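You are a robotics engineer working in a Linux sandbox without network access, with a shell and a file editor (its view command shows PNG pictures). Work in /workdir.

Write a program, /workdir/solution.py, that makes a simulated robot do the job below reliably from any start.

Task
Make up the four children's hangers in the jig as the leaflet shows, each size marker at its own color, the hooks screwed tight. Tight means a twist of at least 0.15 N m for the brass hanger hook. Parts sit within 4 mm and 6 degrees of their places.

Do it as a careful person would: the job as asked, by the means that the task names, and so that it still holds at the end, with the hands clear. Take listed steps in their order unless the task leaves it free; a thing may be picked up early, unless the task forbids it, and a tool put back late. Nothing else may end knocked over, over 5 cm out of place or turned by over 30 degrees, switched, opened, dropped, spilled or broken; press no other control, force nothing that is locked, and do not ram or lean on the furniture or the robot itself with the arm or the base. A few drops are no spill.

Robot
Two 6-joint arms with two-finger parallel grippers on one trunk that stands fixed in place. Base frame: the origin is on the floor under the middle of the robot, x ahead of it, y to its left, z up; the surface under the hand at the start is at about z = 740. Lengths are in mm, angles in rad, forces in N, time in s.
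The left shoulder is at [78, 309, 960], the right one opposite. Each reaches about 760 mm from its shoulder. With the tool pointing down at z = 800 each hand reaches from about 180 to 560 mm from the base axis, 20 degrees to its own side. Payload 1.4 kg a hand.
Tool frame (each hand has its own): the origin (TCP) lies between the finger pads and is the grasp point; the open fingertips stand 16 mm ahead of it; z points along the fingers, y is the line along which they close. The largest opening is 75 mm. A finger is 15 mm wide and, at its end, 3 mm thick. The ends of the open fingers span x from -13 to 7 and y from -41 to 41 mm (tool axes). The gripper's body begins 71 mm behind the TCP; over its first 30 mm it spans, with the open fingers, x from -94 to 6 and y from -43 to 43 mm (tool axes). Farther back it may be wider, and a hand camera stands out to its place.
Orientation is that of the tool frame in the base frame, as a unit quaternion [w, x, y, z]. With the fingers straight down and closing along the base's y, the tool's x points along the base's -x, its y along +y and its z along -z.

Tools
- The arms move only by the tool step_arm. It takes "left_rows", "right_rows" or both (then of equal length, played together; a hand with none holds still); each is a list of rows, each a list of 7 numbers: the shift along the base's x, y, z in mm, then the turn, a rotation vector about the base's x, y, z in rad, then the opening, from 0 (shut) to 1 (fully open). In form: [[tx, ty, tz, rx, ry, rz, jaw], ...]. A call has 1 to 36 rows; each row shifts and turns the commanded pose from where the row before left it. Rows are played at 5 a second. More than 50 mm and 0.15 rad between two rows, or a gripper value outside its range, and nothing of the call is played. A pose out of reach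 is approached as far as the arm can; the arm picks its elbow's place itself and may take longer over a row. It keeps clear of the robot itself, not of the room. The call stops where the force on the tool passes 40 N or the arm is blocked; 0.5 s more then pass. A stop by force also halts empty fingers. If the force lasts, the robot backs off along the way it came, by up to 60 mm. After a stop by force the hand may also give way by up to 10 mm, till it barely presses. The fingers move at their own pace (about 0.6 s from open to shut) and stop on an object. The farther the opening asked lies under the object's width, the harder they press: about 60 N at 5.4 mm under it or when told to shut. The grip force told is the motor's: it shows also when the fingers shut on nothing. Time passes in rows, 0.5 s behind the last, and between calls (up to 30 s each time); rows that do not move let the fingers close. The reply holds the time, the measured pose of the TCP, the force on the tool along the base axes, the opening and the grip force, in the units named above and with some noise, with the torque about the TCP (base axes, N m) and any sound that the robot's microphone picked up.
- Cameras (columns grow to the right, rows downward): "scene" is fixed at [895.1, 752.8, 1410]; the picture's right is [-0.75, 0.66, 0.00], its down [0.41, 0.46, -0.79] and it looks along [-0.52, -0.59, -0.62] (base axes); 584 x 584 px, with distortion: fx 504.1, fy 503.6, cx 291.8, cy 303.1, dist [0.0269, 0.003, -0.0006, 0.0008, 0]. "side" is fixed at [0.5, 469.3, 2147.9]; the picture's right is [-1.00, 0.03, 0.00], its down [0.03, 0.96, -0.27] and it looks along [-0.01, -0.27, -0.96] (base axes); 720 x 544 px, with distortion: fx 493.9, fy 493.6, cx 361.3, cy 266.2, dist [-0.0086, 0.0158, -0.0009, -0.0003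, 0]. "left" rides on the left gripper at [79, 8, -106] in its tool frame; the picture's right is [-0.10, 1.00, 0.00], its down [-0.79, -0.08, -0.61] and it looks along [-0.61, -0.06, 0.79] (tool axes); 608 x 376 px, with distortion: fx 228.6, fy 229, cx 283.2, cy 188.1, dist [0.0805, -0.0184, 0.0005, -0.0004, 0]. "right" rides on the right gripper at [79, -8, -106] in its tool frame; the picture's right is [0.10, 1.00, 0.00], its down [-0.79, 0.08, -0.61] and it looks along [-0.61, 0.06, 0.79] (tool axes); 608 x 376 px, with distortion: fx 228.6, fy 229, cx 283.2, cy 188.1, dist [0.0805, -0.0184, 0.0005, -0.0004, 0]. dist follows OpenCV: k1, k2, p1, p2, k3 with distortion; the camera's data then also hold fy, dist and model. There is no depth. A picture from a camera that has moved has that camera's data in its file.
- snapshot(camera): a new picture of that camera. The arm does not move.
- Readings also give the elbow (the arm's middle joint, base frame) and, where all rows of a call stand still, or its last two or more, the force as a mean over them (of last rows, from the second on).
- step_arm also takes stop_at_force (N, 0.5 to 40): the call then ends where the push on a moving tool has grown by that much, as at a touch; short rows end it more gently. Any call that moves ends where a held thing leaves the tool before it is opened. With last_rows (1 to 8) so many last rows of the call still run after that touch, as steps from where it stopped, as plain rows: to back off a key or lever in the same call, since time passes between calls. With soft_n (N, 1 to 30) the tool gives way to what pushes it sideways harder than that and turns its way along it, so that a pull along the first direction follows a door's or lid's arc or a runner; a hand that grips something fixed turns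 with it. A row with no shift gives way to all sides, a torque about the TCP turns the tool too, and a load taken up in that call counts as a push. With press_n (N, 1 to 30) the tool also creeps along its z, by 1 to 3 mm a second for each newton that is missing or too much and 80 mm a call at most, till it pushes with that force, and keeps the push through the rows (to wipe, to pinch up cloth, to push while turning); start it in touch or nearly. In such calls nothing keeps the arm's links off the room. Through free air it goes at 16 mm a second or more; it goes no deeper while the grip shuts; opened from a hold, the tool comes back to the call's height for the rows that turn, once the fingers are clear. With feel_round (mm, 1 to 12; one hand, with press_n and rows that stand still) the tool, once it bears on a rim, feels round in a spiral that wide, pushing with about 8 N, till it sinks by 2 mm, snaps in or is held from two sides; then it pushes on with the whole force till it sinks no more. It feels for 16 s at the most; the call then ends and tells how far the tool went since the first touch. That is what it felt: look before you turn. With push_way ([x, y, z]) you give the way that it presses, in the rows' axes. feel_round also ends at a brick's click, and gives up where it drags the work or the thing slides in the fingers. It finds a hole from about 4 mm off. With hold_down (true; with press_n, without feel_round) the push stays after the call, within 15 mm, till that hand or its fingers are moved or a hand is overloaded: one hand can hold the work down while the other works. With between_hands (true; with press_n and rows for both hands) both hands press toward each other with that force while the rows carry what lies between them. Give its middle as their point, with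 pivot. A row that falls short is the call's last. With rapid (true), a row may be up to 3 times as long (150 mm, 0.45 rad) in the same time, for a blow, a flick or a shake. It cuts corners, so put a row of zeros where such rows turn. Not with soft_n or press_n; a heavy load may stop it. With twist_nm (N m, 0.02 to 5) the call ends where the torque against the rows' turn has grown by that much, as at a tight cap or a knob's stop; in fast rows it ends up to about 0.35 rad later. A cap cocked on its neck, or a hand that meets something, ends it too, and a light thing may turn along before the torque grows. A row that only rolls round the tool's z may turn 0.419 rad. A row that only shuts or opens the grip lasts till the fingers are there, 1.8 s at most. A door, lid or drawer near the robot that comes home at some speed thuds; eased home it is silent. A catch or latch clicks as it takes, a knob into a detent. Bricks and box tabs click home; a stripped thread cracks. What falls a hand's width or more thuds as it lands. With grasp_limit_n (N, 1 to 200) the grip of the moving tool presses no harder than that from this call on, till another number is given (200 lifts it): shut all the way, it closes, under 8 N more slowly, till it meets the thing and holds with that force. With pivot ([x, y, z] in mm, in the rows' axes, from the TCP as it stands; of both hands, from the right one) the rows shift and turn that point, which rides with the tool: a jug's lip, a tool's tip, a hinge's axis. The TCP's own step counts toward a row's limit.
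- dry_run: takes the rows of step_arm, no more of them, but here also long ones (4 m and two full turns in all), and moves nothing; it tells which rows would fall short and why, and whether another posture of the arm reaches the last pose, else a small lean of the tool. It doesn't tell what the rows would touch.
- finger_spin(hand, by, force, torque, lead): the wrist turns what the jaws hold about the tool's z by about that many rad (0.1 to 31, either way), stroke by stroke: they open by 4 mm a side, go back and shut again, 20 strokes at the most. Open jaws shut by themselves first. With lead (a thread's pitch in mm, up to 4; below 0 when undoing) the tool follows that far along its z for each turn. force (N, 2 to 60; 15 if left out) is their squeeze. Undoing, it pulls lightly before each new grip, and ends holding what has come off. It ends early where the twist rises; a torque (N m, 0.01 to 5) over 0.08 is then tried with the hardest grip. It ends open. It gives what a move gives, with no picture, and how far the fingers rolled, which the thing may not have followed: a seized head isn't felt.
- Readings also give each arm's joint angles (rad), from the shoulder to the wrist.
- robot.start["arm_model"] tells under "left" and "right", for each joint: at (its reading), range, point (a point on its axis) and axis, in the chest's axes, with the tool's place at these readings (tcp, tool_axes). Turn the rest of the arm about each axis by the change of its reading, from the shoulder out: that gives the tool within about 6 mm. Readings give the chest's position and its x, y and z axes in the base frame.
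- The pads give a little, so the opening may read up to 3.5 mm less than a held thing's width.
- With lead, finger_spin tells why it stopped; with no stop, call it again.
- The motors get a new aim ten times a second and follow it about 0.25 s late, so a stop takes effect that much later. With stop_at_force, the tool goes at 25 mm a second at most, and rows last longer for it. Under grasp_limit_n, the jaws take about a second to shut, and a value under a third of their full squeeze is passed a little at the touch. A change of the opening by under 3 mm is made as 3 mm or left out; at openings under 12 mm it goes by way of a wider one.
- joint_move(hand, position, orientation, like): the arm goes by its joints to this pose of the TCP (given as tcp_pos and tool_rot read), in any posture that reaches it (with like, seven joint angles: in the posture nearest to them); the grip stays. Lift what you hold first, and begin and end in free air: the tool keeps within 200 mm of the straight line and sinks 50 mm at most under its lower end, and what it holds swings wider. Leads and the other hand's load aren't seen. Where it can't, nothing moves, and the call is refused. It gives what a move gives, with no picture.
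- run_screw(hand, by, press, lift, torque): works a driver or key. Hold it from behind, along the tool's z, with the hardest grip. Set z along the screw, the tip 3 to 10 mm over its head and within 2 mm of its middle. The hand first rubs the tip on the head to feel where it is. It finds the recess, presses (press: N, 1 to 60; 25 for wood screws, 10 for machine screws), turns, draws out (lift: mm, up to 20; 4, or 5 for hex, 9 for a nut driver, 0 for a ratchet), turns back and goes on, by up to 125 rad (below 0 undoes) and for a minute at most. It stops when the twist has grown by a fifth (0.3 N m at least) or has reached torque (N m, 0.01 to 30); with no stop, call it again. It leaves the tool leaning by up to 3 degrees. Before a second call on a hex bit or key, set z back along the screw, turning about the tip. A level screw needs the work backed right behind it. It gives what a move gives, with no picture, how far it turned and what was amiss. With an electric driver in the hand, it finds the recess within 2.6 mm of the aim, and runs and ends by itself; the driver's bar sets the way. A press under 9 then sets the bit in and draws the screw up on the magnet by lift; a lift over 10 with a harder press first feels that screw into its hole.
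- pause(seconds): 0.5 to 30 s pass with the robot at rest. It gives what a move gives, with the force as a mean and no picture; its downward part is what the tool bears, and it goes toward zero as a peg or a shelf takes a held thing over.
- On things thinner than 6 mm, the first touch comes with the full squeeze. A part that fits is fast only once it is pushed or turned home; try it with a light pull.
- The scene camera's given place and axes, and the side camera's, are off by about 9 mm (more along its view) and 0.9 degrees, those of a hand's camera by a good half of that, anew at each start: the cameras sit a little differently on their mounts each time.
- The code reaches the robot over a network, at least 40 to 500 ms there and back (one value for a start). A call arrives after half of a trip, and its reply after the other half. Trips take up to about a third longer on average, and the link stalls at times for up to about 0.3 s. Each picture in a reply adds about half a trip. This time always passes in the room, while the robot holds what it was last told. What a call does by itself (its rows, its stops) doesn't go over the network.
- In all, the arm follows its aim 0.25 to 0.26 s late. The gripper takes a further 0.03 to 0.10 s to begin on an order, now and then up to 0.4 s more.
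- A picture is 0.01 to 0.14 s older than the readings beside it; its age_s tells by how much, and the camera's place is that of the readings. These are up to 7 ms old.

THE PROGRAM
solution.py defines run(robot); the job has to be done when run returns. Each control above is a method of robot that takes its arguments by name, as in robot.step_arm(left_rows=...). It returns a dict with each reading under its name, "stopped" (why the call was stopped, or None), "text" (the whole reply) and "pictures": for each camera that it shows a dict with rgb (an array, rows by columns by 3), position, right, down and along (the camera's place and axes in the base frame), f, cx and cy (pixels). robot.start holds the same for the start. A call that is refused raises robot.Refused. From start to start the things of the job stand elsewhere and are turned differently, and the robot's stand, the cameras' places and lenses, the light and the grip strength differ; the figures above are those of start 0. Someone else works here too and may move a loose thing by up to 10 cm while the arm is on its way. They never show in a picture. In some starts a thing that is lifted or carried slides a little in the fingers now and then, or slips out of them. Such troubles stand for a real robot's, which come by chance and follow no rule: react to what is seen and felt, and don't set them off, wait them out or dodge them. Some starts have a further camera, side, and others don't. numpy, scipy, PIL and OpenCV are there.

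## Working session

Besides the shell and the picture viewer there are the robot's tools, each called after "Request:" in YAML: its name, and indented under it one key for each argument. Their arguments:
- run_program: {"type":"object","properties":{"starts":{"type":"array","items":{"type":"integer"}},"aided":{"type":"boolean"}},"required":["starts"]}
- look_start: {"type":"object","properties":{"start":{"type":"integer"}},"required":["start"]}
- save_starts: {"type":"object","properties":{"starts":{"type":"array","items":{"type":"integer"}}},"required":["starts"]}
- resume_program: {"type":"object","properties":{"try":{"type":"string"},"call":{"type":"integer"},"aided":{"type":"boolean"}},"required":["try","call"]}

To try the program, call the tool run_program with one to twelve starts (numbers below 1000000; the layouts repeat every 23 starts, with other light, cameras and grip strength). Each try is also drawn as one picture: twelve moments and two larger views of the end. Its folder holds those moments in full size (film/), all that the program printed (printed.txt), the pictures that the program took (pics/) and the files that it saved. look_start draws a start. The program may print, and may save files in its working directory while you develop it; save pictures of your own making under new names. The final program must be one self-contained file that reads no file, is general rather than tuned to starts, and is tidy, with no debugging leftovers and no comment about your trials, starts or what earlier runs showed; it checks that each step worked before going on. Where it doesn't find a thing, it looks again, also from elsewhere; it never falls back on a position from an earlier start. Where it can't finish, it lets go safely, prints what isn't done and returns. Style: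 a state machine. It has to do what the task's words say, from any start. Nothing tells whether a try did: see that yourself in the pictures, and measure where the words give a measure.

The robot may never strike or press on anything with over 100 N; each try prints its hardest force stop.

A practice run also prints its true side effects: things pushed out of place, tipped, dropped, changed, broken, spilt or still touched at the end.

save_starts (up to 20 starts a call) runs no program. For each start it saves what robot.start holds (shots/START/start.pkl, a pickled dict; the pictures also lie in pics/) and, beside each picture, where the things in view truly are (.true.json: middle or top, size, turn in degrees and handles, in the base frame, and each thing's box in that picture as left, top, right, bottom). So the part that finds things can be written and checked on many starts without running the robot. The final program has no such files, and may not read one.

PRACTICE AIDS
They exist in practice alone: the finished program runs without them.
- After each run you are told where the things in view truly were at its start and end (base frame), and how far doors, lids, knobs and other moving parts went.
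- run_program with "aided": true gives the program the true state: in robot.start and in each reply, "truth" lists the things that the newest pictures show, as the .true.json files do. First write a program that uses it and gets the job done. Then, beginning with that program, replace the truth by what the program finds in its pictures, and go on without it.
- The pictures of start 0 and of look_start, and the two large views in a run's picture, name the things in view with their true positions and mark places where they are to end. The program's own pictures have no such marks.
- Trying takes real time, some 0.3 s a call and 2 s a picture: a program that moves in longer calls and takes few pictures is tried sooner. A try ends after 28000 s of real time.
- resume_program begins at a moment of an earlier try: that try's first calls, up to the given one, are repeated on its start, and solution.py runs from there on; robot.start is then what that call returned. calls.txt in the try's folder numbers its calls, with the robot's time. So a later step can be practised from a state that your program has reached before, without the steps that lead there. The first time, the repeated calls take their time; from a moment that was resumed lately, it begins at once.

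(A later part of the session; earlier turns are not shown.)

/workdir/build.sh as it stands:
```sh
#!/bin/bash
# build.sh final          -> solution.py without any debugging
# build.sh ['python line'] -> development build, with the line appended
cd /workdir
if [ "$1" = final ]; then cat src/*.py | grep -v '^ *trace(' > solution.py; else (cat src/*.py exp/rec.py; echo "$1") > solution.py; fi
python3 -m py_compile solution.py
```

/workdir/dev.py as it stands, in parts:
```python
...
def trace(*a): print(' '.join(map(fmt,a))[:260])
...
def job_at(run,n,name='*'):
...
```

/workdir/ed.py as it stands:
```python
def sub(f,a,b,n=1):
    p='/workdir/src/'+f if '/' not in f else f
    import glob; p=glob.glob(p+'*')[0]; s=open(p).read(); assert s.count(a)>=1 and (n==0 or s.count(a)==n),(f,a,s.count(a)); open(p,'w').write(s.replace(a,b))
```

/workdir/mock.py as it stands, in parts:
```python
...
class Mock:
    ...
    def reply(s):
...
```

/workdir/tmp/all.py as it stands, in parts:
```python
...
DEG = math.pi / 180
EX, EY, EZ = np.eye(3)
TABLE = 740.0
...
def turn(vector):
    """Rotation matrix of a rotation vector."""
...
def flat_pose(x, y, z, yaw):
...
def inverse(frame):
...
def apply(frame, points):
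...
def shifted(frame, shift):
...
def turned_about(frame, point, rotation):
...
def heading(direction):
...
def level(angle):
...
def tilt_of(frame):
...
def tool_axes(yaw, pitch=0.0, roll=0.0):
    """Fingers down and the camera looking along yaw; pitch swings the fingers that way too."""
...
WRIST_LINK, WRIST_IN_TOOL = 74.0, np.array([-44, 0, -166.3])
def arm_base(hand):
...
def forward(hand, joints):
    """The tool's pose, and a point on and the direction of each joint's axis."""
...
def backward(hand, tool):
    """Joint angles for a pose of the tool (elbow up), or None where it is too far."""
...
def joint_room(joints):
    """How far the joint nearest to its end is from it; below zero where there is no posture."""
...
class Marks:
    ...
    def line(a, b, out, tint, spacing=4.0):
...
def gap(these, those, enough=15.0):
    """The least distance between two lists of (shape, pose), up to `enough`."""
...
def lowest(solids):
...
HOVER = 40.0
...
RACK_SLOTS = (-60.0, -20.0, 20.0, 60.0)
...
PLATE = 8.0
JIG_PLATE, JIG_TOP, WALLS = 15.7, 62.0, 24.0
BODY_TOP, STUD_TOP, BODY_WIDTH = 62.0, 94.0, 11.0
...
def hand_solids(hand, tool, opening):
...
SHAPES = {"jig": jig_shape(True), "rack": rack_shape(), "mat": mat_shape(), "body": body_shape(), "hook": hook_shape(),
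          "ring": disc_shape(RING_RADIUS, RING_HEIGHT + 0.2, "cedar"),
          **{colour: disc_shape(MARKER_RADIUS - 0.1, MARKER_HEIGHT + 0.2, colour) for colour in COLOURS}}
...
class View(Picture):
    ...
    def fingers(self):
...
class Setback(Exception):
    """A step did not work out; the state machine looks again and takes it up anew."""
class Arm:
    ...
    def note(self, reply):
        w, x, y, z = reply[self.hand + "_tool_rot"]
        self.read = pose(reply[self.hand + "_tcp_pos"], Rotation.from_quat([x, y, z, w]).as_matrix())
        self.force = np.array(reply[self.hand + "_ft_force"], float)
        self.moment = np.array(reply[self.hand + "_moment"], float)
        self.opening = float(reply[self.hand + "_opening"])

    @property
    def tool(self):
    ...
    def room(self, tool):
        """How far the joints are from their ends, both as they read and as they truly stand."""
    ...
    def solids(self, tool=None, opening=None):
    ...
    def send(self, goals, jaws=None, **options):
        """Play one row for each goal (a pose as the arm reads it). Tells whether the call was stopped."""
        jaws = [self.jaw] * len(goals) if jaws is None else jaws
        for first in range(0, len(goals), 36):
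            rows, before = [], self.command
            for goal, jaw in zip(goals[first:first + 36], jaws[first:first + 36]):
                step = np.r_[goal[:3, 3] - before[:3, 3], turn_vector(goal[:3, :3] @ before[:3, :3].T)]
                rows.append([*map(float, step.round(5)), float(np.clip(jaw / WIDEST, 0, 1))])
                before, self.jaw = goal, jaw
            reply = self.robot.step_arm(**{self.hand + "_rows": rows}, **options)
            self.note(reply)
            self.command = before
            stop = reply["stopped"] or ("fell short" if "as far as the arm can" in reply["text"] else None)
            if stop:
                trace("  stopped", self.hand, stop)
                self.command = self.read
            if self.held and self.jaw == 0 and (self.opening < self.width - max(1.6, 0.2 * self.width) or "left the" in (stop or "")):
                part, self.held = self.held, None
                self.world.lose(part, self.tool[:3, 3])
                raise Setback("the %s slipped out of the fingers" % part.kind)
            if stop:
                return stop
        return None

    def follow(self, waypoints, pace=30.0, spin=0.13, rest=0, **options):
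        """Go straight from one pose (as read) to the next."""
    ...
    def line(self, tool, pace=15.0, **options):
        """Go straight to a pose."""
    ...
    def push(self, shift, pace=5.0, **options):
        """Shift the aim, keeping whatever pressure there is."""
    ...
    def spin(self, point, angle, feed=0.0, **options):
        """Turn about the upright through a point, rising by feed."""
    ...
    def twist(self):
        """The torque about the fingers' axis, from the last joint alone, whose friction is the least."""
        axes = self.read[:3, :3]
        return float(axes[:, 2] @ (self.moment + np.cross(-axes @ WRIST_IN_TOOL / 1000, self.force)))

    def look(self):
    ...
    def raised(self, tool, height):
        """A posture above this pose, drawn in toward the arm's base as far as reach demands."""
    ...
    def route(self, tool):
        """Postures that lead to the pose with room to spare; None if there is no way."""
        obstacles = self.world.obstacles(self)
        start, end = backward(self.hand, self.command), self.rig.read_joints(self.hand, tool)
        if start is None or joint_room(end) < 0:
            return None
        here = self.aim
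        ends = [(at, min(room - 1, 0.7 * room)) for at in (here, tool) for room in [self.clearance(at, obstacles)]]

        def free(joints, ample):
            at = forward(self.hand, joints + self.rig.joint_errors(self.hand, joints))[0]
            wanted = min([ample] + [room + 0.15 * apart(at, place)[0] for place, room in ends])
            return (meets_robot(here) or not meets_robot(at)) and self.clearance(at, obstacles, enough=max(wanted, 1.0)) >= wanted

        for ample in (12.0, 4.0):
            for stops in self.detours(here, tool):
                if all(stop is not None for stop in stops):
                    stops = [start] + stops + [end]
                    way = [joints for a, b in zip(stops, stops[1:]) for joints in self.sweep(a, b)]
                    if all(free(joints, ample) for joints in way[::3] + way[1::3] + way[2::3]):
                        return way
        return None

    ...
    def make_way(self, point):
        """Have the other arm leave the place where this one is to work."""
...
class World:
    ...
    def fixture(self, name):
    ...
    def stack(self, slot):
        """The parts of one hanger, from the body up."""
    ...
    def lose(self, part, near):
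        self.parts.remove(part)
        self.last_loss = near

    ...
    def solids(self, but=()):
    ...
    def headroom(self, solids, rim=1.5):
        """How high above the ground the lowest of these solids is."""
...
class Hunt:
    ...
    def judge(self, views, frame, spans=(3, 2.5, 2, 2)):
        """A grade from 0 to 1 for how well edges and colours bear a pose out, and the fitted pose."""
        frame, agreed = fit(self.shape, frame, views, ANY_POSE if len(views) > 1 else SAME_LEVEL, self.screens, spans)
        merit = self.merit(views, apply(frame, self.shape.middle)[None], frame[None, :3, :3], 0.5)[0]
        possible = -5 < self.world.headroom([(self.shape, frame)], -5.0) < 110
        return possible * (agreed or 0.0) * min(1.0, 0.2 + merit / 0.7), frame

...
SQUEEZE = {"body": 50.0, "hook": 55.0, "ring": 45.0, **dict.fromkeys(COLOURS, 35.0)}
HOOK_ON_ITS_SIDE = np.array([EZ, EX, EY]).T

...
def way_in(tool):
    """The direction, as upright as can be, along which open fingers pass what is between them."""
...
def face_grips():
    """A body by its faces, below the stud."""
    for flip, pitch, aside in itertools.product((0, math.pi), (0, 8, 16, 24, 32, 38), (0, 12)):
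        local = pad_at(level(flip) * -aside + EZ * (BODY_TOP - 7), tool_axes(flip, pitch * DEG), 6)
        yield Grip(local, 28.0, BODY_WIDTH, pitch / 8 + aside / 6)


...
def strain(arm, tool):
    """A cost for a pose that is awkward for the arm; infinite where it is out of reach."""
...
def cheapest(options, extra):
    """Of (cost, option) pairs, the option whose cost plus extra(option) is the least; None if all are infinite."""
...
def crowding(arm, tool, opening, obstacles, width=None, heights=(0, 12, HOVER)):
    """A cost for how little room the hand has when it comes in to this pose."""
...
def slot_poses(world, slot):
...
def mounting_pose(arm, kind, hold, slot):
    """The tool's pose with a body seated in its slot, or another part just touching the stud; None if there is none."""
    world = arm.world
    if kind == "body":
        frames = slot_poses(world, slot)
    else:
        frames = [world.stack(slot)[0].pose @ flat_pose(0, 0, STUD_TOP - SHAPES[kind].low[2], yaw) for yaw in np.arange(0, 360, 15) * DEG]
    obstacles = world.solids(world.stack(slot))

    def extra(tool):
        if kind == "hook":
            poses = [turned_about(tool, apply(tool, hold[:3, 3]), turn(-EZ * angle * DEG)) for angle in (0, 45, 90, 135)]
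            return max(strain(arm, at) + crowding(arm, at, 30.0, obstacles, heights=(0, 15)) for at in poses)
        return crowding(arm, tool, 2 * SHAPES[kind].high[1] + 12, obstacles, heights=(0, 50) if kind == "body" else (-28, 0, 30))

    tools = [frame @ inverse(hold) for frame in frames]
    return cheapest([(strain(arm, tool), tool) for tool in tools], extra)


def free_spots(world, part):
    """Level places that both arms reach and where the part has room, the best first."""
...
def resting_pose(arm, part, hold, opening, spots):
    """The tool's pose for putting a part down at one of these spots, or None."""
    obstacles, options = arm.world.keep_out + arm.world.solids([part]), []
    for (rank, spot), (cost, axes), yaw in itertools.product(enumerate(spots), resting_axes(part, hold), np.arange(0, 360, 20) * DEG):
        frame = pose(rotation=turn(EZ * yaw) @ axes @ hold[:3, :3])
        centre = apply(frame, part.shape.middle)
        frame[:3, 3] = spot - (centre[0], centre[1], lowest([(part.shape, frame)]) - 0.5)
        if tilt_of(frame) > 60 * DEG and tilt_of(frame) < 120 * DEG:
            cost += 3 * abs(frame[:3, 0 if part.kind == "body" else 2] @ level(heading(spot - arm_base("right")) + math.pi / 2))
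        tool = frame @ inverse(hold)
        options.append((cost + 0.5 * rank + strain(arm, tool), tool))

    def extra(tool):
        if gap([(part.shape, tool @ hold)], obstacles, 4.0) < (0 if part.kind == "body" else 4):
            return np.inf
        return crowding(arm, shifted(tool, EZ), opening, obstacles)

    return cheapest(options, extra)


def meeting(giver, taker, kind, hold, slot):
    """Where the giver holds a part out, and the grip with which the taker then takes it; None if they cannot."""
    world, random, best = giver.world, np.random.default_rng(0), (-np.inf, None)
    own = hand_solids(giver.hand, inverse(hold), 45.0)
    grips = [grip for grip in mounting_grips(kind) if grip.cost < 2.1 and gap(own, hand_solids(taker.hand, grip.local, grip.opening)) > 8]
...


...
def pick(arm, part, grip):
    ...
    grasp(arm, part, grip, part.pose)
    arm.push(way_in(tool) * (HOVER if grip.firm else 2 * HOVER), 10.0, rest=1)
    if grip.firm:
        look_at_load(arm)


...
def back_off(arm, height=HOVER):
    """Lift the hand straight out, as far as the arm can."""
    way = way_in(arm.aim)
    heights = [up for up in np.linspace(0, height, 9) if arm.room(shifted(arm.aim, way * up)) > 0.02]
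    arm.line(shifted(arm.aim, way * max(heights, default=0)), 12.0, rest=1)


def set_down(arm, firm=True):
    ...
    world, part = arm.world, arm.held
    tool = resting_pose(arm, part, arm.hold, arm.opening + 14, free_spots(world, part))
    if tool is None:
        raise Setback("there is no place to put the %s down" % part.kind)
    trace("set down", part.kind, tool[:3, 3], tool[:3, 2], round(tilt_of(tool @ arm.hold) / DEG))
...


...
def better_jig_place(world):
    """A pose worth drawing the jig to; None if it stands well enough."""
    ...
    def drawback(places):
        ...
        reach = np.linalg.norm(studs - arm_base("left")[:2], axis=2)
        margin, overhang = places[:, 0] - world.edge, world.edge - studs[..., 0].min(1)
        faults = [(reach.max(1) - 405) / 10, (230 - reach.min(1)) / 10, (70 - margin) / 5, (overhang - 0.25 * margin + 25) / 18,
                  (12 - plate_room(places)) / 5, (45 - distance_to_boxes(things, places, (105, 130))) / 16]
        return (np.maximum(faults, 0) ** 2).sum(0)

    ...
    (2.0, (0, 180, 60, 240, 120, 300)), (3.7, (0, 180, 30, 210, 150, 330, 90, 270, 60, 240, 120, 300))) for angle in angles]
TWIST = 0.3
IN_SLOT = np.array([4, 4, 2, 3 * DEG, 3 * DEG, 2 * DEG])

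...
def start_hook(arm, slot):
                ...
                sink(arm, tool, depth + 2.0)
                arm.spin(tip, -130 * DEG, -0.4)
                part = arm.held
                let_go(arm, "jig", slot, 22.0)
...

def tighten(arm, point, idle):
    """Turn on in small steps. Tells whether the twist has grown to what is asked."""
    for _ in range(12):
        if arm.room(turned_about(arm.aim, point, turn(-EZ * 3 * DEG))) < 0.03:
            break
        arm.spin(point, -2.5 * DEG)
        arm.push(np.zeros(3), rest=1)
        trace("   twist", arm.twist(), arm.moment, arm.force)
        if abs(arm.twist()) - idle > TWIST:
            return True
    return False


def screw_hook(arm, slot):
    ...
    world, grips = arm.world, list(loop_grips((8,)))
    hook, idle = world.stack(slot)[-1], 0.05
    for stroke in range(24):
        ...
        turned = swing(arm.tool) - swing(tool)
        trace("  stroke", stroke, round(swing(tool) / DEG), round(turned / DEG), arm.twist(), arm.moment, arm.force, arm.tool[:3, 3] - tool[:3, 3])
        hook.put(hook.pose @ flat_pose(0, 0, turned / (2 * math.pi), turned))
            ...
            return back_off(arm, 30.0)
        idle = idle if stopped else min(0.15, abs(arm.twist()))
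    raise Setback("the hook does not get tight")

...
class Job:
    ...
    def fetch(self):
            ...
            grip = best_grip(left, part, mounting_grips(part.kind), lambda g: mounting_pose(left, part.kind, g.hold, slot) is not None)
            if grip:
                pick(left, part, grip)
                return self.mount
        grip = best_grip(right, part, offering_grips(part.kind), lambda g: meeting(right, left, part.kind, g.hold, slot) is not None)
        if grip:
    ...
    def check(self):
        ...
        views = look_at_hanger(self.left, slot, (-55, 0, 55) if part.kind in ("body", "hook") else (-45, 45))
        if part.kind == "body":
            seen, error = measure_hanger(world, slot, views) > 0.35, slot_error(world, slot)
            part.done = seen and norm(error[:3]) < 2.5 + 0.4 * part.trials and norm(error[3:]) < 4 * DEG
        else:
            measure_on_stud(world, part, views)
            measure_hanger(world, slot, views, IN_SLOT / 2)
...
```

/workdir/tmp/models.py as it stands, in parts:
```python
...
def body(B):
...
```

```bash
cd /workdir && python3 - <<'E'
from ed import sub
# every reply tells of both arms
sub('f_','''            self.note(reply)
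            self.command = before
''','''            self.command = before
            for arm in self.world.arms.values():
                arm.note(reply)
''')
sub('f_','''            if self.held and self.jaw == 0 and (self.opening < self.width - max(1.6, 0.2 * self.width) or "left the" in (stop or "")):
                part, self.held = self.held, None
                self.world.lose(part, self.tool[:3, 3])
                raise Setback("the %s slipped out of the fingers" % part.kind)
            if stop:
                return stop
        return None
''','''            for arm in self.world.arms.values():
                arm.check_load(stop or "")
            if stop:
                return stop
        return None

    def check_load(self, stop):
        gone = "(%s hand): the held thing left" % self.hand in stop or self.opening < self.width - max(1.6, 0.2 * self.width)
        if self.held and self.jaw == 0 and gone:
            part, self.held = self.held, None
            self.world.lose(part, self.tool[:3, 3])
            raise Setback("the %s slipped out of the fingers" % part.kind)
''')
sub('g_','''        self.parts.remove(part)
        self.last_loss = near''','''        self.parts = [other for other in self.parts if other is not part]
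        self.last_loss = near''')
sub('f_','''        """The torque about the fingers' axis, from the last joint alone, whose friction is the least."""
        axes = self.read[:3, :3]
        return float(axes[:, 2] @ (self.moment + np.cross(-axes @ WRIST_IN_TOOL / 1000, self.force)))
''','''        """The torque against a clockwise turn about the upright through the fingers."""
        return float(self.moment[2])
''')
sub('f_','''        self.opening = float(reply[self.hand + "_opening"])
''','''        self.opening = float(reply[self.hand + "_opening"])
        self.joints = np.delete(reply[self.hand + "_joint angles"], 2)
''')
sub('f_','''        if start is None or joint_room(end) < 0:
            return None
''','''        start = self.joints if start is None else start
        if joint_room(end) < 0:
            return None
''')
sub('j_','''    """Lift the hand straight out, as far as the arm can."""
    way = way_in(arm.aim)
    heights = [up for up in np.linspace(0, height, 9) if arm.room(shifted(arm.aim, way * up)) > 0.02]
    arm.line(shifted(arm.aim, way * max(heights, default=0)), 12.0, rest=1)
''','''    """Lift the hand straight out as far as the arm can; for the rest of the height it is drawn in too."""
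    way = way_in(arm.aim)
    straight = max([up for up in np.linspace(0, height, 9) if arm.room(shifted(arm.aim, way * up)) > 0.02], default=0.0)
    above = arm.raised(shifted(arm.aim, way * straight), height - straight) if straight < height else None
    arm.follow([shifted(arm.command, way * straight)] + ([] if above is None else [forward(arm.hand, above)[0]]), 10.0, rest=1)
''')
sub('j_','''    arm.push(way_in(tool) * (HOVER if grip.firm else 2 * HOVER), 10.0, rest=1)
''','''    back_off(arm, HOVER if grip.firm else 2 * HOVER)
''')
sub('m_','''            if grip:
                pick(arm, part, grip)
                set_down''','''            if grip:
                arm.make_way(spots[0])
                pick(arm, part, grip)
                set_down''')
# support
sub('h_','''        possible = -5 < self.world.headroom([(self.shape, frame)], -5.0) < 110
        return possible *''','''        solids = [(self.shape, frame)]
        rests = self.world.headroom(solids, -5.0) > -5 and (self.world.headroom(solids, 5.0) < 7 or gap(solids, self.screens, 5.0) < 5)
        return rests *''')
# body: shallower grip, raised release, back into the rack
sub('i_',"EZ * (BODY_TOP - 7), tool_axes(flip, pitch * DEG), 6)","EZ * (BODY_TOP - 6), tool_axes(flip, pitch * DEG), 5.5)")
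sub('i_','''    world = arm.world
    if kind == "body":
        frames = slot_poses(world, slot)
    else:
        frames = [world.stack(slot)[0].pose @ flat_pose(0, 0, STUD_TOP - SHAPES[kind].low[2], yaw) for yaw in np.arange(0, 360, 15) * DEG]
    obstacles = world.solids(world.stack(slot))

    def extra(tool):
        if kind == "hook":
            poses = [turned_about(tool, apply(tool, hold[:3, 3]), turn(-EZ * angle * DEG)) for angle in (0, 45, 90, 135)]
''','''    world = arm.world
    obstacles = world.solids(world.stack(slot))
    if kind == "body":
        frames = slot_poses(world, slot)
        tips = lowest(hand_solids(arm.hand, frames[0] @ inverse(hold), BODY_WIDTH))
        frames = [shifted(frame, EZ * np.clip(TABLE + JIG_TOP + 2.5 - tips, 0, 15)) for frame in frames]
    else:
        yaws = np.array([0, math.pi]) + TIGHTENING if kind == "hook" else np.arange(0, 360, 15) * DEG
        frames = [world.stack(slot)[0].pose @ flat_pose(0, 0, STUD_TOP - SHAPES[kind].low[2], yaw) for yaw in yaws]

    def extra(tool):
        if kind == "hook":
            poses = [turned_about(tool, apply(tool, hold[:3, 3]), turn(-EZ * angle * DEG)) for angle in (0, 25, 50)]
''')
sub('i_','''HOOK_ON_ITS_SIDE =''','''# A hook is tight after whole turns and this much more; started so far short, it ends in line with its body.
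TIGHTENING = 22 * DEG
HOOK_ON_ITS_SIDE =''')
sub('i_','''def meeting(giver''','''def rack_pose(arm):
    """The tool's pose for putting a held body back into the rack, or None."""
    world = arm.world
    frames = [world.fixture("rack") @ flat_pose(0, y, PLATE + 1, flip) for y in RACK_SLOTS for flip in (0, math.pi)]
    tools = [frame @ inverse(arm.hold) for frame in frames if gap([(SHAPES["body"], frame)], world.solids(["rack"])) > 8]
    return cheapest([(strain(arm, tool), tool) for tool in tools], lambda tool: crowding(arm, tool, 25.0, world.solids()))


def meeting(giver''')
sub('j_','''    tool = resting_pose(arm, part, arm.hold, arm.opening + 14, free_spots(world, part))
    if tool is None:
''','''    tool = rack_pose(arm) if part.kind == "body" else None
    if tool is None:
        tool = resting_pose(arm, part, arm.hold, arm.opening + 14, free_spots(world, part))
    if tool is None:
''')
sub('i_','''        if tilt_of(frame) > 60 * DEG and tilt_of(frame) < 120 * DEG:
            cost += 3 * abs(frame[:3, 0 if part.kind == "body" else 2] @ level(heading(spot - arm_base("right")) + math.pi / 2))
''','''        if part.kind == "body":
            cost += 6 * abs(frame[1, 0]) + max(0.0, arm.world.edge + 120 - spot[0]) / 10
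        elif 60 * DEG < tilt_of(frame) < 120 * DEG:
            cost += 3 * abs(frame[:3, 2] @ level(heading(spot - arm_base("right")) + math.pi / 2))
''')
# hook start and tightening
sub('l_','''                arm.spin(tip, -130 * DEG, -0.4)
''','''                angles = itertools.takewhile(lambda a: arm.room(turned_about(arm.aim, tip, turn(-EZ * a))) > 0.1, np.arange(50, 171, 10) * DEG)
                arm.spin(tip, -max(angles, default=40 * DEG), -0.4)
''')
sub('l_','''    for _ in range(12):
        if arm.room(turned_about(arm.aim, point, turn(-EZ * 3 * DEG))) < 0.03:
            break
        arm.spin(point, -2.5 * DEG)
        arm.push(np.zeros(3), rest=1)
        trace("   twist", arm.twist(), arm.moment, arm.force)
        if abs(arm.twist()) - idle > TWIST:
            return True
    return False
''','''    twists = [0.0]
    while len(twists) < 16 and arm.room(turned_about(arm.aim, point, turn(-EZ * 3 * DEG))) > 0.03:
        arm.spin(point, -2.5 * DEG)
        arm.push(np.zeros(3), rest=1)
        twists.append(arm.twist() - idle)
        if np.mean(twists[-2:]) > TWIST:
            break
    trace("   twist", twists, idle)
    return np.mean(twists[-2:]) > TWIST
''')
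sub('l_',"TWIST = 0.3\n","TWIST = 0.27\n")
sub('l_',"hook, idle = world.stack(slot)[-1], 0.05","hook, idle = world.stack(slot)[-1], [0.05]")
sub('l_',"tighten(arm, point, idle)\n","tighten(arm, point, np.median(idle))\n")
sub('l_',"        idle = idle if stopped else min(0.15, abs(arm.twist()))\n","        idle += [] if stopped else [min(0.12, arm.twist())]\n")
sub('l_',"arm.twist(), arm.moment, arm.force, arm.tool[:3, 3] - tool[:3, 3])","arm.twist(), arm.force, arm.tool[:3, 3] - tool[:3, 3])")
sub('k_','''        margin, overhang = places[:, 0] - world.edge, world.edge - studs[..., 0].min(1)
        faults = [(reach.max(1) - 405) / 10, (230 - reach.min(1)) / 10, (70 - margin) / 5, (overhang - 0.25 * margin + 25) / 18,
''','''        margin = places[:, 0] - world.edge
        overhang = np.abs(np.c_[np.cos(places[:, 2]), np.sin(places[:, 2])]) @ SHAPES["jig"].high[:2] - margin
        faults = [(reach.max(1) - 412) / 7, (230 - reach.min(1)) / 10, (70 - margin) / 5, (overhang + 5) / 15,
''')
E
cat > tmp/a6.py <<'E'
from dev import *
for run in ('020_start2','020_start4','020_start18'):
    j=job_at(run,72,'place_jig'); g=better_jig_place(j.world)
    print(np.array(j.left.joints)-backward('left',j.left.read))
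E
python3 -c "exec(open('tmp/a6.py').read())"
```

```text
jig at [460.8 185.8 -10. ] [225.2] to ([400. 128. 50.] [0.2]) edge 251.00
[-0. -0. -0.  0. -0. -0.]
jig at [549.9 102. 3.9] [882.2] to ([440. 176. 71.4] [0.]) edge 305.00
[ 0. -0.  0.  0. -0. -0.]
jig at [451.5 274.4 95.5] [1.2] to None edge 203.00
[-0. -0. -0.  0.  0. -0.]
```

```bash
cd /workdir && ./build.sh "UNTIL=lambda job,name: job.attempts['setbacks']>12 or job.robot.t>5000"
```

```text
(no output)
```

Request:
run_program:
  starts: [0,1,3,4,7,8,9,11]
  aided: true

```text
start 0: the program ran to its end; ended at 2781 s after 1552 calls; force stops 0; side effects: none; picture: runs/021_start0/film.png
truly, at the start (base frame, mm): hanger jig middle [508.0, 170.0, 771.0], turned -90.0 degrees; hanger body middle [519.0, 485.0, 795.0], turned 1.0 degrees; cedar ring middle [484.0, -132.0, 752.0], turned -72.0 degrees; pink size marker middle [499.0, -183.0, 756.0], turned -113.0 degrees; hanger body middle [520.0, 445.0, 795.0], turned 1.0 degrees; cedar ring middle [523.0, -62.0, 752.0], turned -166.0 degrees; yellow size marker middle [520.0, 7.0, 750.0], turned -175.0 degrees; hanger body middle [521.0, 405.0, 795.0], turned 1.0 degrees; cedar ring middle [442.0, -68.0, 752.0], turned 45.0 degrees; green size marker middle [548.0, -274.0, 756.0], turned 159.0 degrees; hanger body middle [521.0, 365.0, 795.0], turned 1.0 degrees; cedar ring middle [603.0, -285.0, 749.0], turned -7.0 degrees; blue size marker middle [380.0, -73.0, 748.0], turned 124.0 degrees; brass hanger hook middle [575.0, -41.0, 788.0], turned 7.0 degrees; brass hanger hook middle [583.0, -106.0, 788.0], turned 7.0 degrees; brass hanger hook middle [556.0, -176.0, 753.0], turned -174.0 degrees
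truly, at the end (base frame, mm): hanger jig middle [405.0, 186.0, 771.0], turned -90.0 degrees; hanger body middle [405.0, 285.0, 803.0], turned -1.0 degrees; cedar ring middle [404.0, 219.0, 822.0], turned -51.0 degrees; pink size marker middle [406.0, 286.0, 835.0], turned -66.0 degrees; hanger body middle [405.0, 219.0, 803.0], turned -1.0 degrees; cedar ring middle [405.0, 153.0, 822.0], turned -100.0 degrees; yellow size marker middle [406.0, 219.0, 835.0], turned -152.0 degrees; hanger body middle [404.0, 153.0, 803.0], turned 0.0 degrees; cedar ring middle [404.0, 87.0, 822.0], turned 53.0 degrees; green size marker middle [405.0, 153.0, 835.0], turned -82.0 degrees; hanger body middle [404.0, 87.0, 803.0], turned 0.0 degrees; cedar ring middle [406.0, 285.0, 822.0], turned 149.0 degrees; blue size marker middle [404.0, 87.0, 835.0], turned 64.0 degrees; brass hanger hook middle [404.0, 87.0, 883.0], turned 1.0 degrees; brass hanger hook middle [405.0, 153.0, 883.0], turned 0.0 degrees; brass hanger hook middle [405.0, 285.0, 883.0], turned 179.0 degrees
Setback: the hook's thread does not take.
All four hangers are made up.

start 1: the program ran to its end; ended at 723 s after 458 calls; force stops 0; side effects: none; picture: runs/021_start1/film.png
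truly, at the start (base frame, mm): hanger jig middle [485.0, 210.0, 771.0], turned -12.0 degrees; hanger body middle [470.0, 513.0, 795.0], turned 8.0 degrees; cedar ring middle [518.0, -59.0, 752.0], turned 42.0 degrees; pink size marker middle [491.0, -189.0, 756.0], turned -36.0 degrees; hanger body middle [476.0, 474.0, 795.0], turned 8.0 degrees; cedar ring middle [390.0, -18.0, 752.0], turned 176.0 degrees; yellow size marker middle [510.0, 0.0, 752.0], turned -166.0 degrees; hanger body middle [482.0, 434.0, 795.0], turned 8.0 degrees; cedar ring middle [547.0, -282.0, 752.0], turned -24.0 degrees; green size marker middle [505.0, -230.0, 756.0], turned 99.0 degrees; hanger body middle [488.0, 394.0, 795.0], turned 8.0 degrees; cedar ring middle [384.0, -185.0, 750.0], turned -158.0 degrees; blue size marker middle [506.0, -141.0, 756.0], turned 16.0 degrees; brass hanger hook middle [759.0, -62.0, 745.0], turned 70.0 degrees; brass hanger hook middle [630.0, -58.0, 749.0], turned -69.0 degrees; brass hanger hook middle [544.0, -205.0, 753.0], turned 91.0 degrees
truly, at the end (base frame, mm): hanger jig middle [405.0, 194.0, 771.0], turned -86.0 degrees; hanger body middle [399.0, 292.0, 803.0], turned 3.0 degrees; cedar ring middle [406.0, 161.0, 823.0], turned 58.0 degrees; pink size marker middle [491.0, -189.0, 756.0], turned -36.0 degrees; hanger body middle [404.0, 227.0, 803.0], turned 3.0 degrees; cedar ring middle [412.0, 94.0, 823.0], turned -173.0 degrees; yellow size marker middle [510.0, 0.0, 752.0], turned -166.0 degrees; hanger body middle [407.0, 161.0, 803.0], turned 3.0 degrees; cedar ring middle [547.0, -282.0, 752.0], turned -25.0 degrees; green size marker middle [505.0, -230.0, 756.0], turned 99.0 degrees; hanger body middle [411.0,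 95.0, 803.0], turned 3.0 degrees; cedar ring middle [405.0, 226.0, 823.0], turned -155.0 degrees; blue size marker middle [506.0, -141.0, 756.0], turned 16.0 degrees; brass hanger hook middle [759.0, -62.0, 745.0], turned 70.0 degrees; brass hanger hook middle [630.0, -58.0, 749.0], turned -69.0 degrees; brass hanger hook middle [544.0, -205.0, 753.0], turned 91.0 degrees
Setback: there is no way to take the ring.
Setback: there is no way to take the ring.
Setback: there is no way to take the ring.
Setback: there is no way to take the ring.
Setback: there is no way to take the ring.
Setback: there is no way to take the ring.
Setback: there is no way to take the ring.
Setback: there is no way to take the ring.
Setback: there is no way to take the ring.
Setback: there is no way to take the ring.
Setback: there is no way to take the ring.
Setback: there is no way to take the ring.
Setback: there is no way to take the ring.
Not done: the ring at the pink patch.
Not done: the size marker at the blue patch.
Not done: the size marker at the green patch.
Not done: the size marker at the yellow patch.
Not done: the size marker at the pink patch.
Not done: the hook at the blue patch.
Not done: the hook at the green patch.
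Not done: the hook at the yellow patch.
Not done: the hook at the pink patch.

start 3: the program ran to its end; ended at 667 s after 402 calls; force stops 0; side effects: none; picture: runs/021_start3/film.png
truly, at the start (base frame, mm): hanger jig middle [479.0, 205.0, 771.0], turned -92.0 degrees; hanger body middle [475.0, 587.0, 795.0], turned -1.0 degrees; cedar ring middle [544.0, -243.0, 749.0], turned 180.0 degrees; pink size marker middle [529.0, -180.0, 756.0], turned -38.0 degrees; hanger body middle [474.0, 547.0, 795.0], turned -1.0 degrees; cedar ring middle [476.0, -126.0, 752.0], turned 34.0 degrees; yellow size marker middle [449.0, 8.0, 756.0], turned -102.0 degrees; hanger body middle [473.0, 507.0, 795.0], turned -1.0 degrees; cedar ring middle [381.0, -129.0, 749.0], turned -149.0 degrees; green size marker middle [466.0, -215.0, 756.0], turned -146.0 degrees; hanger body middle [473.0, 467.0, 795.0], turned -1.0 degrees; cedar ring middle [387.0, -221.0, 751.0], turned -111.0 degrees; blue size marker middle [525.0, -39.0, 756.0], turned 99.0 degrees; brass hanger hook middle [591.0, 12.0, 751.0], turned 145.0 degrees; brass hanger hook middle [587.0, -48.0, 752.0], turned 54.0 degrees; brass hanger hook middle [607.0, -132.0, 750.0], turned 101.0 degrees
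truly, at the end (base frame, mm): hanger jig middle [465.0, 194.0, 771.0], turned -93.0 degrees; hanger body middle [489.0, 467.0, 795.0], turned -5.0 degrees; cedar ring middle [544.0, -243.0, 749.0], turned 180.0 degrees; pink size marker middle [529.0, -180.0, 756.0], turned -38.0 degrees; hanger body middle [504.0, 484.0, 795.0], turned -6.0 degrees; cedar ring middle [476.0, -126.0, 752.0], turned 34.0 degrees; yellow size marker middle [449.0, 8.0, 756.0], turned -102.0 degrees; hanger body middle [463.0, 161.0, 803.0], turned -3.0 degrees; cedar ring middle [381.0, -129.0, 749.0], turned -149.0 degrees; green size marker middle [466.0, -215.0, 756.0], turned -146.0 degrees; hanger body middle [460.0, 95.0, 803.0], turned -3.0 degrees; cedar ring middle [387.0, -221.0, 751.0], turned -111.0 degrees; blue size marker middle [525.0, -39.0, 756.0], turned 99.0 degrees; brass hanger hook middle [591.0, 12.0, 751.0], turned 145.0 degrees; brass hanger hook middle [587.0, -48.0, 752.0], turned 54.0 degrees; brass hanger hook middle [607.0, -132.0, 750.0], turned 101.0 degrees
Setback: the body slipped out of the fingers.
Setback: the jig is not where it was.
Setback: something is in the way of the fingers.
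Setback: something is in the way of the fingers.
Setback: something is in the way of the fingers.
Setback: there is no way to take the body.
Setback: there is no way to take the body.
Setback: there is no way to take the body.
Setback: there is no way to take the body.
Setback: there is no way to take the body.
Setback: there is no way to take the body.
Setback: there is no way to take the body.
Setback: there is no way to take the body.
Not done: the body at the yellow patch.
Not done: the body at the pink patch.
Not done: the ring at the blue patch.
Not done: the ring at the green patch.
Not done: the ring at the yellow patch.
Not done: the ring at the pink patch.
Not done: the size marker at the blue patch.
Not done: the size marker at the green patch.
Not done: the size marker at the yellow patch.
Not done: the size marker at the pink patch.
Not done: the hook at the blue patch.
Not done: the hook at the green patch.
Not done: the hook at the yellow patch.
Not done: the hook at the pink patch.

start 4: the program ran to its end; ended at 2603 s after 1457 calls; force stops 0; side effects: none; picture: runs/021_start4/film.png
truly, at the start (base frame, mm): hanger jig middle [549.0, 104.0, 771.0], turned 4.0 degrees; hanger body middle [520.0, 523.0, 795.0], turned -1.0 degrees; cedar ring middle [468.0, -24.0, 752.0], turned 57.0 degrees; pink size marker middle [423.0, -179.0, 756.0], turned 23.0 degrees; hanger body middle [520.0, 483.0, 795.0], turned -1.0 degrees; cedar ring middle [559.0, -166.0, 752.0], turned 13.0 degrees; yellow size marker middle [517.0, -53.0, 756.0], turned -92.0 degrees; hanger body middle [519.0, 443.0, 795.0], turned -1.0 degrees; cedar ring middle [401.0, -127.0, 750.0], turned -59.0 degrees; green size marker middle [499.0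, -280.0, 756.0], turned 150.0 degrees; hanger body middle [518.0, 403.0, 795.0], turned -1.0 degrees; cedar ring middle [442.0, -249.0, 752.0], turned 88.0 degrees; blue size marker middle [457.0, -131.0, 756.0], turned -44.0 degrees; brass hanger hook middle [638.0, -46.0, 748.0], turned -139.0 degrees; brass hanger hook middle [617.0, -155.0, 751.0], turned 38.0 degrees; brass hanger hook middle [588.0, -220.0, 753.0], turned -99.0 degrees
truly, at the end (base frame, mm): hanger jig middle [445.0, 172.0, 771.0], turned 72.0 degrees; hanger body middle [476.0, 266.0, 803.0], turned -18.0 degrees; cedar ring middle [416.0, 78.0, 822.0], turned 29.0 degrees; pink size marker middle [415.0, 77.0, 835.0], turned 45.0 degrees; hanger body middle [455.0, 204.0, 803.0], turned -18.0 degrees; cedar ring middle [455.0, 203.0, 822.0], turned 114.0 degrees; yellow size marker middle [436.0, 140.0, 835.0], turned -26.0 degrees; hanger body middle [435.0, 141.0, 803.0], turned -18.0 degrees; cedar ring middle [476.0, 266.0, 822.0], turned -39.0 degrees; green size marker middle [454.0, 204.0, 835.0], turned -149.0 degrees; hanger body middle [415.0, 78.0, 803.0], turned -18.0 degrees; cedar ring middle [436.0, 141.0, 822.0], turned 110.0 degrees; blue size marker middle [476.0, 267.0, 835.0], turned -8.0 degrees; brass hanger hook middle [195.0, -50.0, 51.0], turned -141.0 degrees; brass hanger hook middle [435.0, 141.0, 883.0], turned -15.0 degrees; brass hanger hook middle [475.0, 267.0, 883.0], turned 160.0 degrees
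Setback: the ring is not where it was.
Setback: there is no place to put the hook down.
Setback: there is no place to put the hook down.
Setback: there is no place to put the hook down.
Setback: there is no place to put the hook down.
Not done: the hook at the green patch.

start 7: the program ran to its end; ended at 2395 s after 1306 calls; force stops 0; side effects: none; picture: runs/021_start7/film.png
truly, at the start (base frame, mm): hanger jig middle [536.0, 284.0, 771.0], turned -122.0 degrees; hanger body middle [520.0, 623.0, 795.0], turned -7.0 degrees; cedar ring middle [379.0, -33.0, 749.0], turned -174.0 degrees; pink size marker middle [517.0, -92.0, 756.0], turned 44.0 degrees; hanger body middle [516.0, 583.0, 795.0], turned -7.0 degrees; cedar ring middle [428.0, 63.0, 752.0], turned -31.0 degrees; yellow size marker middle [506.0, 77.0, 756.0], turned 7.0 degrees; hanger body middle [511.0, 543.0, 795.0], turned -7.0 degrees; cedar ring middle [461.0, -69.0, 752.0], turned 12.0 degrees; green size marker middle [498.0, -144.0, 756.0], turned -90.0 degrees; hanger body middle [506.0, 504.0, 795.0], turned -7.0 degrees; cedar ring middle [389.0, -144.0, 751.0], turned 102.0 degrees; blue size marker middle [472.0, -17.0, 756.0], turned 169.0 degrees; brass hanger hook middle [740.0, -17.0, 745.0], turned -154.0 degrees; brass hanger hook middle [581.0, -24.0, 752.0], turned 89.0 degrees; brass hanger hook middle [571.0, -95.0, 753.0], turned -175.0 degrees
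truly, at the end (base frame, mm): hanger jig middle [446.0, 268.0, 771.0], turned -107.0 degrees; hanger body middle [475.0, 362.0, 803.0], turned -17.0 degrees; cedar ring middle [475.0, 363.0, 822.0], turned -92.0 degrees; pink size marker middle [475.0, 362.0, 835.0], turned 104.0 degrees; hanger body middle [455.0, 299.0, 803.0], turned -17.0 degrees; cedar ring middle [455.0, 300.0, 822.0], turned -1.0 degrees; yellow size marker middle [455.0, 300.0, 835.0], turned -40.0 degrees; hanger body middle [436.0, 236.0, 803.0], turned -17.0 degrees; cedar ring middle [436.0, 236.0, 822.0], turned 39.0 degrees; green size marker middle [436.0, 236.0, 835.0], turned -63.0 degrees; hanger body middle [416.0, 173.0, 803.0], turned -17.0 degrees; cedar ring middle [417.0, 173.0, 823.0], turned 148.0 degrees; blue size marker middle [417.0, 173.0, 835.0], turned -70.0 degrees; brass hanger hook middle [436.0, 236.0, 883.0], turned 162.0 degrees; brass hanger hook middle [474.0, 362.0, 883.0], turned 166.0 degrees; brass hanger hook middle [416.0, 173.0, 883.0], turned 164.0 degrees
Setback: the fingers missed the ring.
Setback: a pose is out of reach.
All four hangers are made up.

start 8: the program ran to its end; ended at 3535 s after 1813 calls; force stops 1, the hardest at 40 N; side effects: none; picture: runs/021_start8/film.png
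truly, at the start (base frame, mm): hanger jig middle [419.0, 209.0, 771.0], turned 10.0 degrees; hanger body middle [502.0, 524.0, 795.0], turned 5.0 degrees; cedar ring middle [336.0, -26.0, 752.0], turned 25.0 degrees; pink size marker middle [430.0, -106.0, 756.0], turned 64.0 degrees; hanger body middle [506.0, 484.0, 795.0], turned 5.0 degrees; cedar ring middle [366.0, -74.0, 752.0], turned 99.0 degrees; yellow size marker middle [415.0, 55.0, 750.0], turned -176.0 degrees; hanger body middle [509.0, 444.0, 795.0], turned 5.0 degrees; cedar ring middle [358.0, -129.0, 752.0], turned -177.0 degrees; green size marker middle [479.0, -248.0, 750.0], turned 16.0 degrees; hanger body middle [513.0, 404.0, 795.0], turned 5.0 degrees; cedar ring middle [395.0, -234.0, 752.0], turned 40.0 degrees; blue size marker middle [434.0, -64.0, 756.0], turned -81.0 degrees; brass hanger hook middle [627.0, 19.0, 745.0], turned 172.0 degrees; brass hanger hook middle [520.0, -33.0, 750.0], turned -63.0 degrees; brass hanger hook middle [481.0, -101.0, 753.0], turned 98.0 degrees
truly, at the end (base frame, mm): hanger jig middle [328.0, 216.0, 771.0], turned 83.0 degrees; hanger body middle [340.0, 314.0, 803.0], turned -7.0 degrees; cedar ring middle [316.0, 118.0, 822.0], turned 67.0 degrees; pink size marker middle [315.0, 118.0, 835.0], turned 22.0 degrees; hanger body middle [332.0, 249.0, 803.0], turned -7.0 degrees; cedar ring middle [324.0, 183.0, 822.0], turned 137.0 degrees; yellow size marker middle [323.0, 183.0, 835.0], turned 133.0 degrees; hanger body middle [324.0, 183.0, 803.0], turned -7.0 degrees; cedar ring middle [331.0, 248.0, 822.0], turned -41.0 degrees; green size marker middle [331.0, 248.0, 835.0], turned -17.0 degrees; hanger body middle [316.0, 118.0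, 803.0], turned -7.0 degrees; cedar ring middle [339.0, 315.0, 822.0], turned 92.0 degrees; blue size marker middle [340.0, 314.0, 835.0], turned 64.0 degrees; brass hanger hook middle [331.0, 248.0, 883.0], turned 174.0 degrees; brass hanger hook middle [316.0, 118.0, 883.0], turned -8.0 degrees; brass hanger hook middle [323.0, 183.0, 883.0], turned 174.0 degrees
Setback: the jig is not where it was.
Setback: something is in the way of the fingers.
Setback: the jig is not to be seen.
Setback: the jig is not where it was.
Setback: the hanger is not where it was.
Setback: the fingers missed the hook's loop.
Setback: the fingers missed the hook.
Setback: the hook's thread does not take.
Setback: the fingers missed the hook's loop.
Setback: the hook is not where it was.
Setback: the hook is not where it was.
All four hangers are made up.

start 9: the program ran to its end; ended at 2477 s after 1289 calls; force stops 0; side effects: none; picture: runs/021_start9/film.png
truly, at the start (base frame, mm): hanger jig middle [437.0, 138.0, 771.0], turned 13.0 degrees; hanger body middle [416.0, 504.0, 795.0], turned 24.0 degrees; cedar ring middle [390.0, -11.0, 752.0], turned 99.0 degrees; pink size marker middle [448.0, -178.0, 756.0], turned -90.0 degrees; hanger body middle [433.0, 467.0, 795.0], turned 24.0 degrees; cedar ring middle [380.0, -112.0, 752.0], turned 90.0 degrees; yellow size marker middle [448.0, -46.0, 756.0], turned -90.0 degrees; hanger body middle [449.0, 431.0, 795.0], turned 24.0 degrees; cedar ring middle [377.0, -216.0, 752.0], turned -156.0 degrees; green size marker middle [472.0, -249.0, 756.0], turned 163.0 degrees; hanger body middle [466.0, 394.0, 795.0], turned 24.0 degrees; cedar ring middle [402.0, -279.0, 752.0], turned -65.0 degrees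; blue size marker middle [450.0, -129.0, 756.0], turned -28.0 degrees; brass hanger hook middle [680.0, -114.0, 745.0], turned -116.0 degrees; brass hanger hook middle [579.0, -158.0, 748.0], turned 138.0 degrees; brass hanger hook middle [518.0, -178.0, 788.0], turned 0.0 degrees
truly, at the end (base frame, mm): hanger jig middle [416.0, 157.0, 771.0], turned 70.0 degrees; hanger body middle [449.0, 250.0, 803.0], turned -20.0 degrees; cedar ring middle [381.0, 65.0, 823.0], turned 118.0 degrees; pink size marker middle [381.0, 65.0, 835.0], turned -80.0 degrees; hanger body middle [426.0, 189.0, 803.0], turned -20.0 degrees; cedar ring middle [449.0, 251.0, 822.0], turned -125.0 degrees; yellow size marker middle [405.0, 126.0, 835.0], turned 25.0 degrees; hanger body middle [405.0, 126.0, 803.0], turned -20.0 degrees; cedar ring middle [405.0, 127.0, 822.0], turned -116.0 degrees; green size marker middle [426.0, 189.0, 835.0], turned 166.0 degrees; hanger body middle [382.0, 64.0, 803.0], turned -20.0 degrees; cedar ring middle [426.0, 190.0, 823.0], turned -63.0 degrees; blue size marker middle [450.0, 250.0, 835.0], turned 27.0 degrees; brass hanger hook middle [404.0, 126.0, 883.0], turned 157.0 degrees; brass hanger hook middle [449.0, 251.0, 883.0], turned 159.0 degrees; brass hanger hook middle [381.0, 65.0, 883.0], turned 160.0 degrees
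All four hangers are made up.

start 11: the program ran to its end; ended at 3623 s after 2147 calls; force stops 0; side effects: none; picture: runs/021_start11/film.png
truly, at the start (base frame, mm): hanger jig middle [505.0, 204.0, 771.0], turned 180.0 degrees; hanger body middle [466.0, 444.0, 795.0], turned 3.0 degrees; cedar ring middle [412.0, -85.0, 752.0], turned -49.0 degrees; pink size marker middle [498.0, -228.0, 756.0], turned -90.0 degrees; hanger body middle [468.0, 404.0, 795.0], turned 3.0 degrees; cedar ring middle [471.0, -151.0, 752.0], turned 4.0 degrees; yellow size marker middle [524.0, -63.0, 756.0], turned -116.0 degrees; hanger body middle [470.0, 364.0, 795.0], turned 3.0 degrees; cedar ring middle [430.0, -228.0, 752.0], turned 90.0 degrees; green size marker middle [498.0, -294.0, 756.0], turned -90.0 degrees; hanger body middle [472.0, 324.0, 795.0], turned 3.0 degrees; cedar ring middle [419.0, -288.0, 752.0], turned 23.0 degrees; blue size marker middle [383.0, -143.0, 752.0], turned 29.0 degrees; brass hanger hook middle [595.0, -119.0, 752.0], turned 150.0 degrees; brass hanger hook middle [568.0, -162.0, 788.0], turned 0.0 degrees; brass hanger hook middle [556.0, -246.0, 753.0], turned -14.0 degrees
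truly, at the end (base frame, mm): hanger jig middle [411.0, 123.0, 771.0], turned -114.0 degrees; hanger body middle [450.0, 214.0, 803.0], turned -24.0 degrees; cedar ring middle [371.0, 32.0, 822.0], turned 72.0 degrees; pink size marker middle [450.0, 214.0, 835.0], turned -33.0 degrees; hanger body middle [424.0, 153.0, 803.0], turned -24.0 degrees; cedar ring middle [449.0, 214.0, 823.0], turned 38.0 degrees; yellow size marker middle [423.0, 153.0, 835.0], turned -128.0 degrees; hanger body middle [398.0, 92.0, 803.0], turned -24.0 degrees; cedar ring middle [399.0, 92.0, 823.0], turned 122.0 degrees; green size marker middle [399.0, 92.0, 835.0], turned -80.0 degrees; hanger body middle [371.0, 33.0, 803.0], turned -24.0 degrees; cedar ring middle [423.0, 153.0, 823.0], turned 63.0 degrees; blue size marker middle [371.0, 33.0, 835.0], turned 41.0 degrees; brass hanger hook middle [595.0, -119.0, 752.0], turned 150.0 degrees; brass hanger hook middle [451.0, -129.0, 788.0], turned 22.0 degrees; brass hanger hook middle [556.0, -246.0, 753.0], turned -14.0 degrees
Setback: the body slipped out of the fingers.
Not done: the hook at the blue patch.
Not done: the hook at the pink patch.
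Not done: the hook at the green patch.
Not done: the hook at the yellow patch.
```

```bash
cd /workdir && cat > tr.sh <<'E'
#!/bin/bash
# tr.sh run from to [exclude regex]
awk -v a=$2 -v b=$3 '$1>=a && $1<=b' runs/$1/trace.txt | grep -v "STATE\|  stock\|stroke\|  drag${4:+\|$4}" | cut -c1-${W:-150}
E
chmod +x tr.sh; echo S11; ./tr.sh 021_start11 0 3000 | grep -n -B4 'SETBACK' | head -8; ./tr.sh 021_start11 0 3000 | awk '/== hook/{f=1} f' | head -32; echo S4;  ./tr.sh 021_start4 0 3000 | grep -B7 -m1 'no place'; ./tr.sh 021_start4 0 3000 | grep -A6 -m1 'no place' | tail -4
```

```text
S11
50- 250 == body 0 1
51- 254 pick left body [484. 435.3 795. ] 1 0.00 [ 0. -0. -1.] 28.00
52- 257   again body 0.58 [-0.7 -0.4 -0. ] {jig:0.59 rack:0.92}
53- 265   grasp body [ 0.2 -0.5 -0.4] 10.30 [-0.5 0.1 0.9]
54: 266 SETBACK the body slipped out of the fingers (pick back_off follow send check_load)
 716 == hook 3 1
 721 pick right hook [ 568.2 -174.5 786.2] 0 2.50 [ 0.3 -0. -1. ] 26.00
 724   again hook 0.80 [-0. -0.2 -0. ] {mat:0.78}
 733   grasp hook [-1.9 0.7 -1.3] 3.10 [-3.8 -1.3 0.1]
 735   load hook 2.90 ((0.63 [ 1.1 -0.2 0.2 -0.1 -0.3 0.2]) (0.72 [-4.6 0.2 4.3 -0.5 -8.3 0.5])) 2
 735 set down hook [ 450.9 -140. 826.5] [ 0.2 0.1 -1. ] 0
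 737   load hook 2.90 ((0.64 [ 1.4 -0.1 0. -0.1 0.4 0.1]) (0.82 [ 3.1 -0.1 5. -0.4 -2.9 -2.9])) 2
 746 == hook 3 2
 750 pick right hook [ 450. -140.8 786.7] 1 0.00 [ 0. 0. -1.] 26.00
 754   again hook 0.85 [ 0.4 -0.3 0. ] {jig:0.61 mat:0.88}
 758   grasp hook [ 0.2 0.4 -0.5] 2.90 [3.5 0.7 0.2]
 760   load hook 2.90 ((0.93 [ 0.3 1.4 -0.1 -1.2 0.1 0.1]) (0.93 [ 0.6 1.4 -1.3 -1.3 -1.2 -0.5])) 2
 760 set down hook [ 451.8 -139.8 827.5] [ 0. -0. -1.] 0
 762   load hook 2.90 ((0.92 [-0. 0.1 -0. -0. 0.1 -0.1]) (0.93 [ 0.1 0. -0.4 0.3 -0.3 -1.6])) 2
 767 == hook 3 3
 771 pick right hook [ 453.3 -139.5 786.3] 0 0.00 [-0. 0. -1.] 26.00
 774   again hook 0.81 [ 0.4 -0.1 0. ] {jig:0.60 mat:0.89}
 778   grasp hook [ 0.3 -0.1 -0.5] 2.90 [1.3 0.7 0.4]
 780   load hook 2.90 ((0.86 [ 1. 0.9 -0. -0.7 0.3 -0. ]) (0.79 [ 1.4 0.9 -1.1 -0.8 0. -3.1])) 2
 780 set down hook [ 452.4 -139.8 827.4] [ 0. -0. -1.] 0
 782   load hook 2.90 ((0.90 [-0. 0. -0. 0. -0.1 -0.1]) (0.84 [ 0.2 -0. -0.6 0.2 -0.3 -3.3])) 2
 790 == hook 3 4
 794 pick right hook [ 452.3 -139.2 786.1] 0 0.00 [-0. 0. -1.] 26.00
 797   again hook 0.81 [0.1 0.1 0. ] {jig:0.55 mat:0.90}
 800   grasp hook [-0.2 0.1 -0.2] 2.90 [2.4 1.7 2.8]
 802   load hook 2.90 ((0.90 [-0.1 0.8 -0.1 -0.6 -0. -0.1]) (0.92 [ 0.6 0.7 -2.1 -0.4 -2. -2.1])) 2
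 802 set down hook [ 451.3 -140.1 827.8] [ 0. -0. -1.] 0
 804   load hook 2.90 ((0.90 [ 0. -0. -0. 0.1 0. -0.1]) (0.90 [ 0.3 -0.1 -1.1 0.4 -1.7 -2.9])) 2
 812 == hook 3 5
 816 pick right hook [ 451.6 -141.5 786.1] 0 0.00 [ 0. -0. -1.] 26.00
 819   again hook 0.78 [ 0.2 -0.2 -0. ] {jig:0.61 mat:0.90}
 827   grasp hook [ 0.5 -0.4 -0.1] 2.90 [-1. 0.3 0. ]
S4
 689 == hook 0 2
 694 == hook 0 3
 699   found hook 0.56 [833. 73.6 779.5] 24
 699   found hook 0.51 [782.4 109.3 782. ] 21
 699 pick right hook [ 616. -154.9 750.6] 101 10.70 [ 0.3 0.3 -0.9] 19.00
 702   again hook 0.62 [-0.2 -0.6 -0.1] {jig:0.45 mat:0.79}
 712   grasp hook [-0.4 0.3 -1.2] 2.40 [-3.8 -0.6 2.2]
 713 SETBACK there is no place to put the hook down (set_down)
 716 SETBACK there is no place to put the hook down (free_hands set_down)
 718 == hook 0 4
 722   found hook 0.48 [ 588.7 -219.8 751.7] 95
 722 pick right hook [ 596.4 -269.2 749.1] 90 2.80 [ 0.3 -0.1 -0.9] 27.00
```

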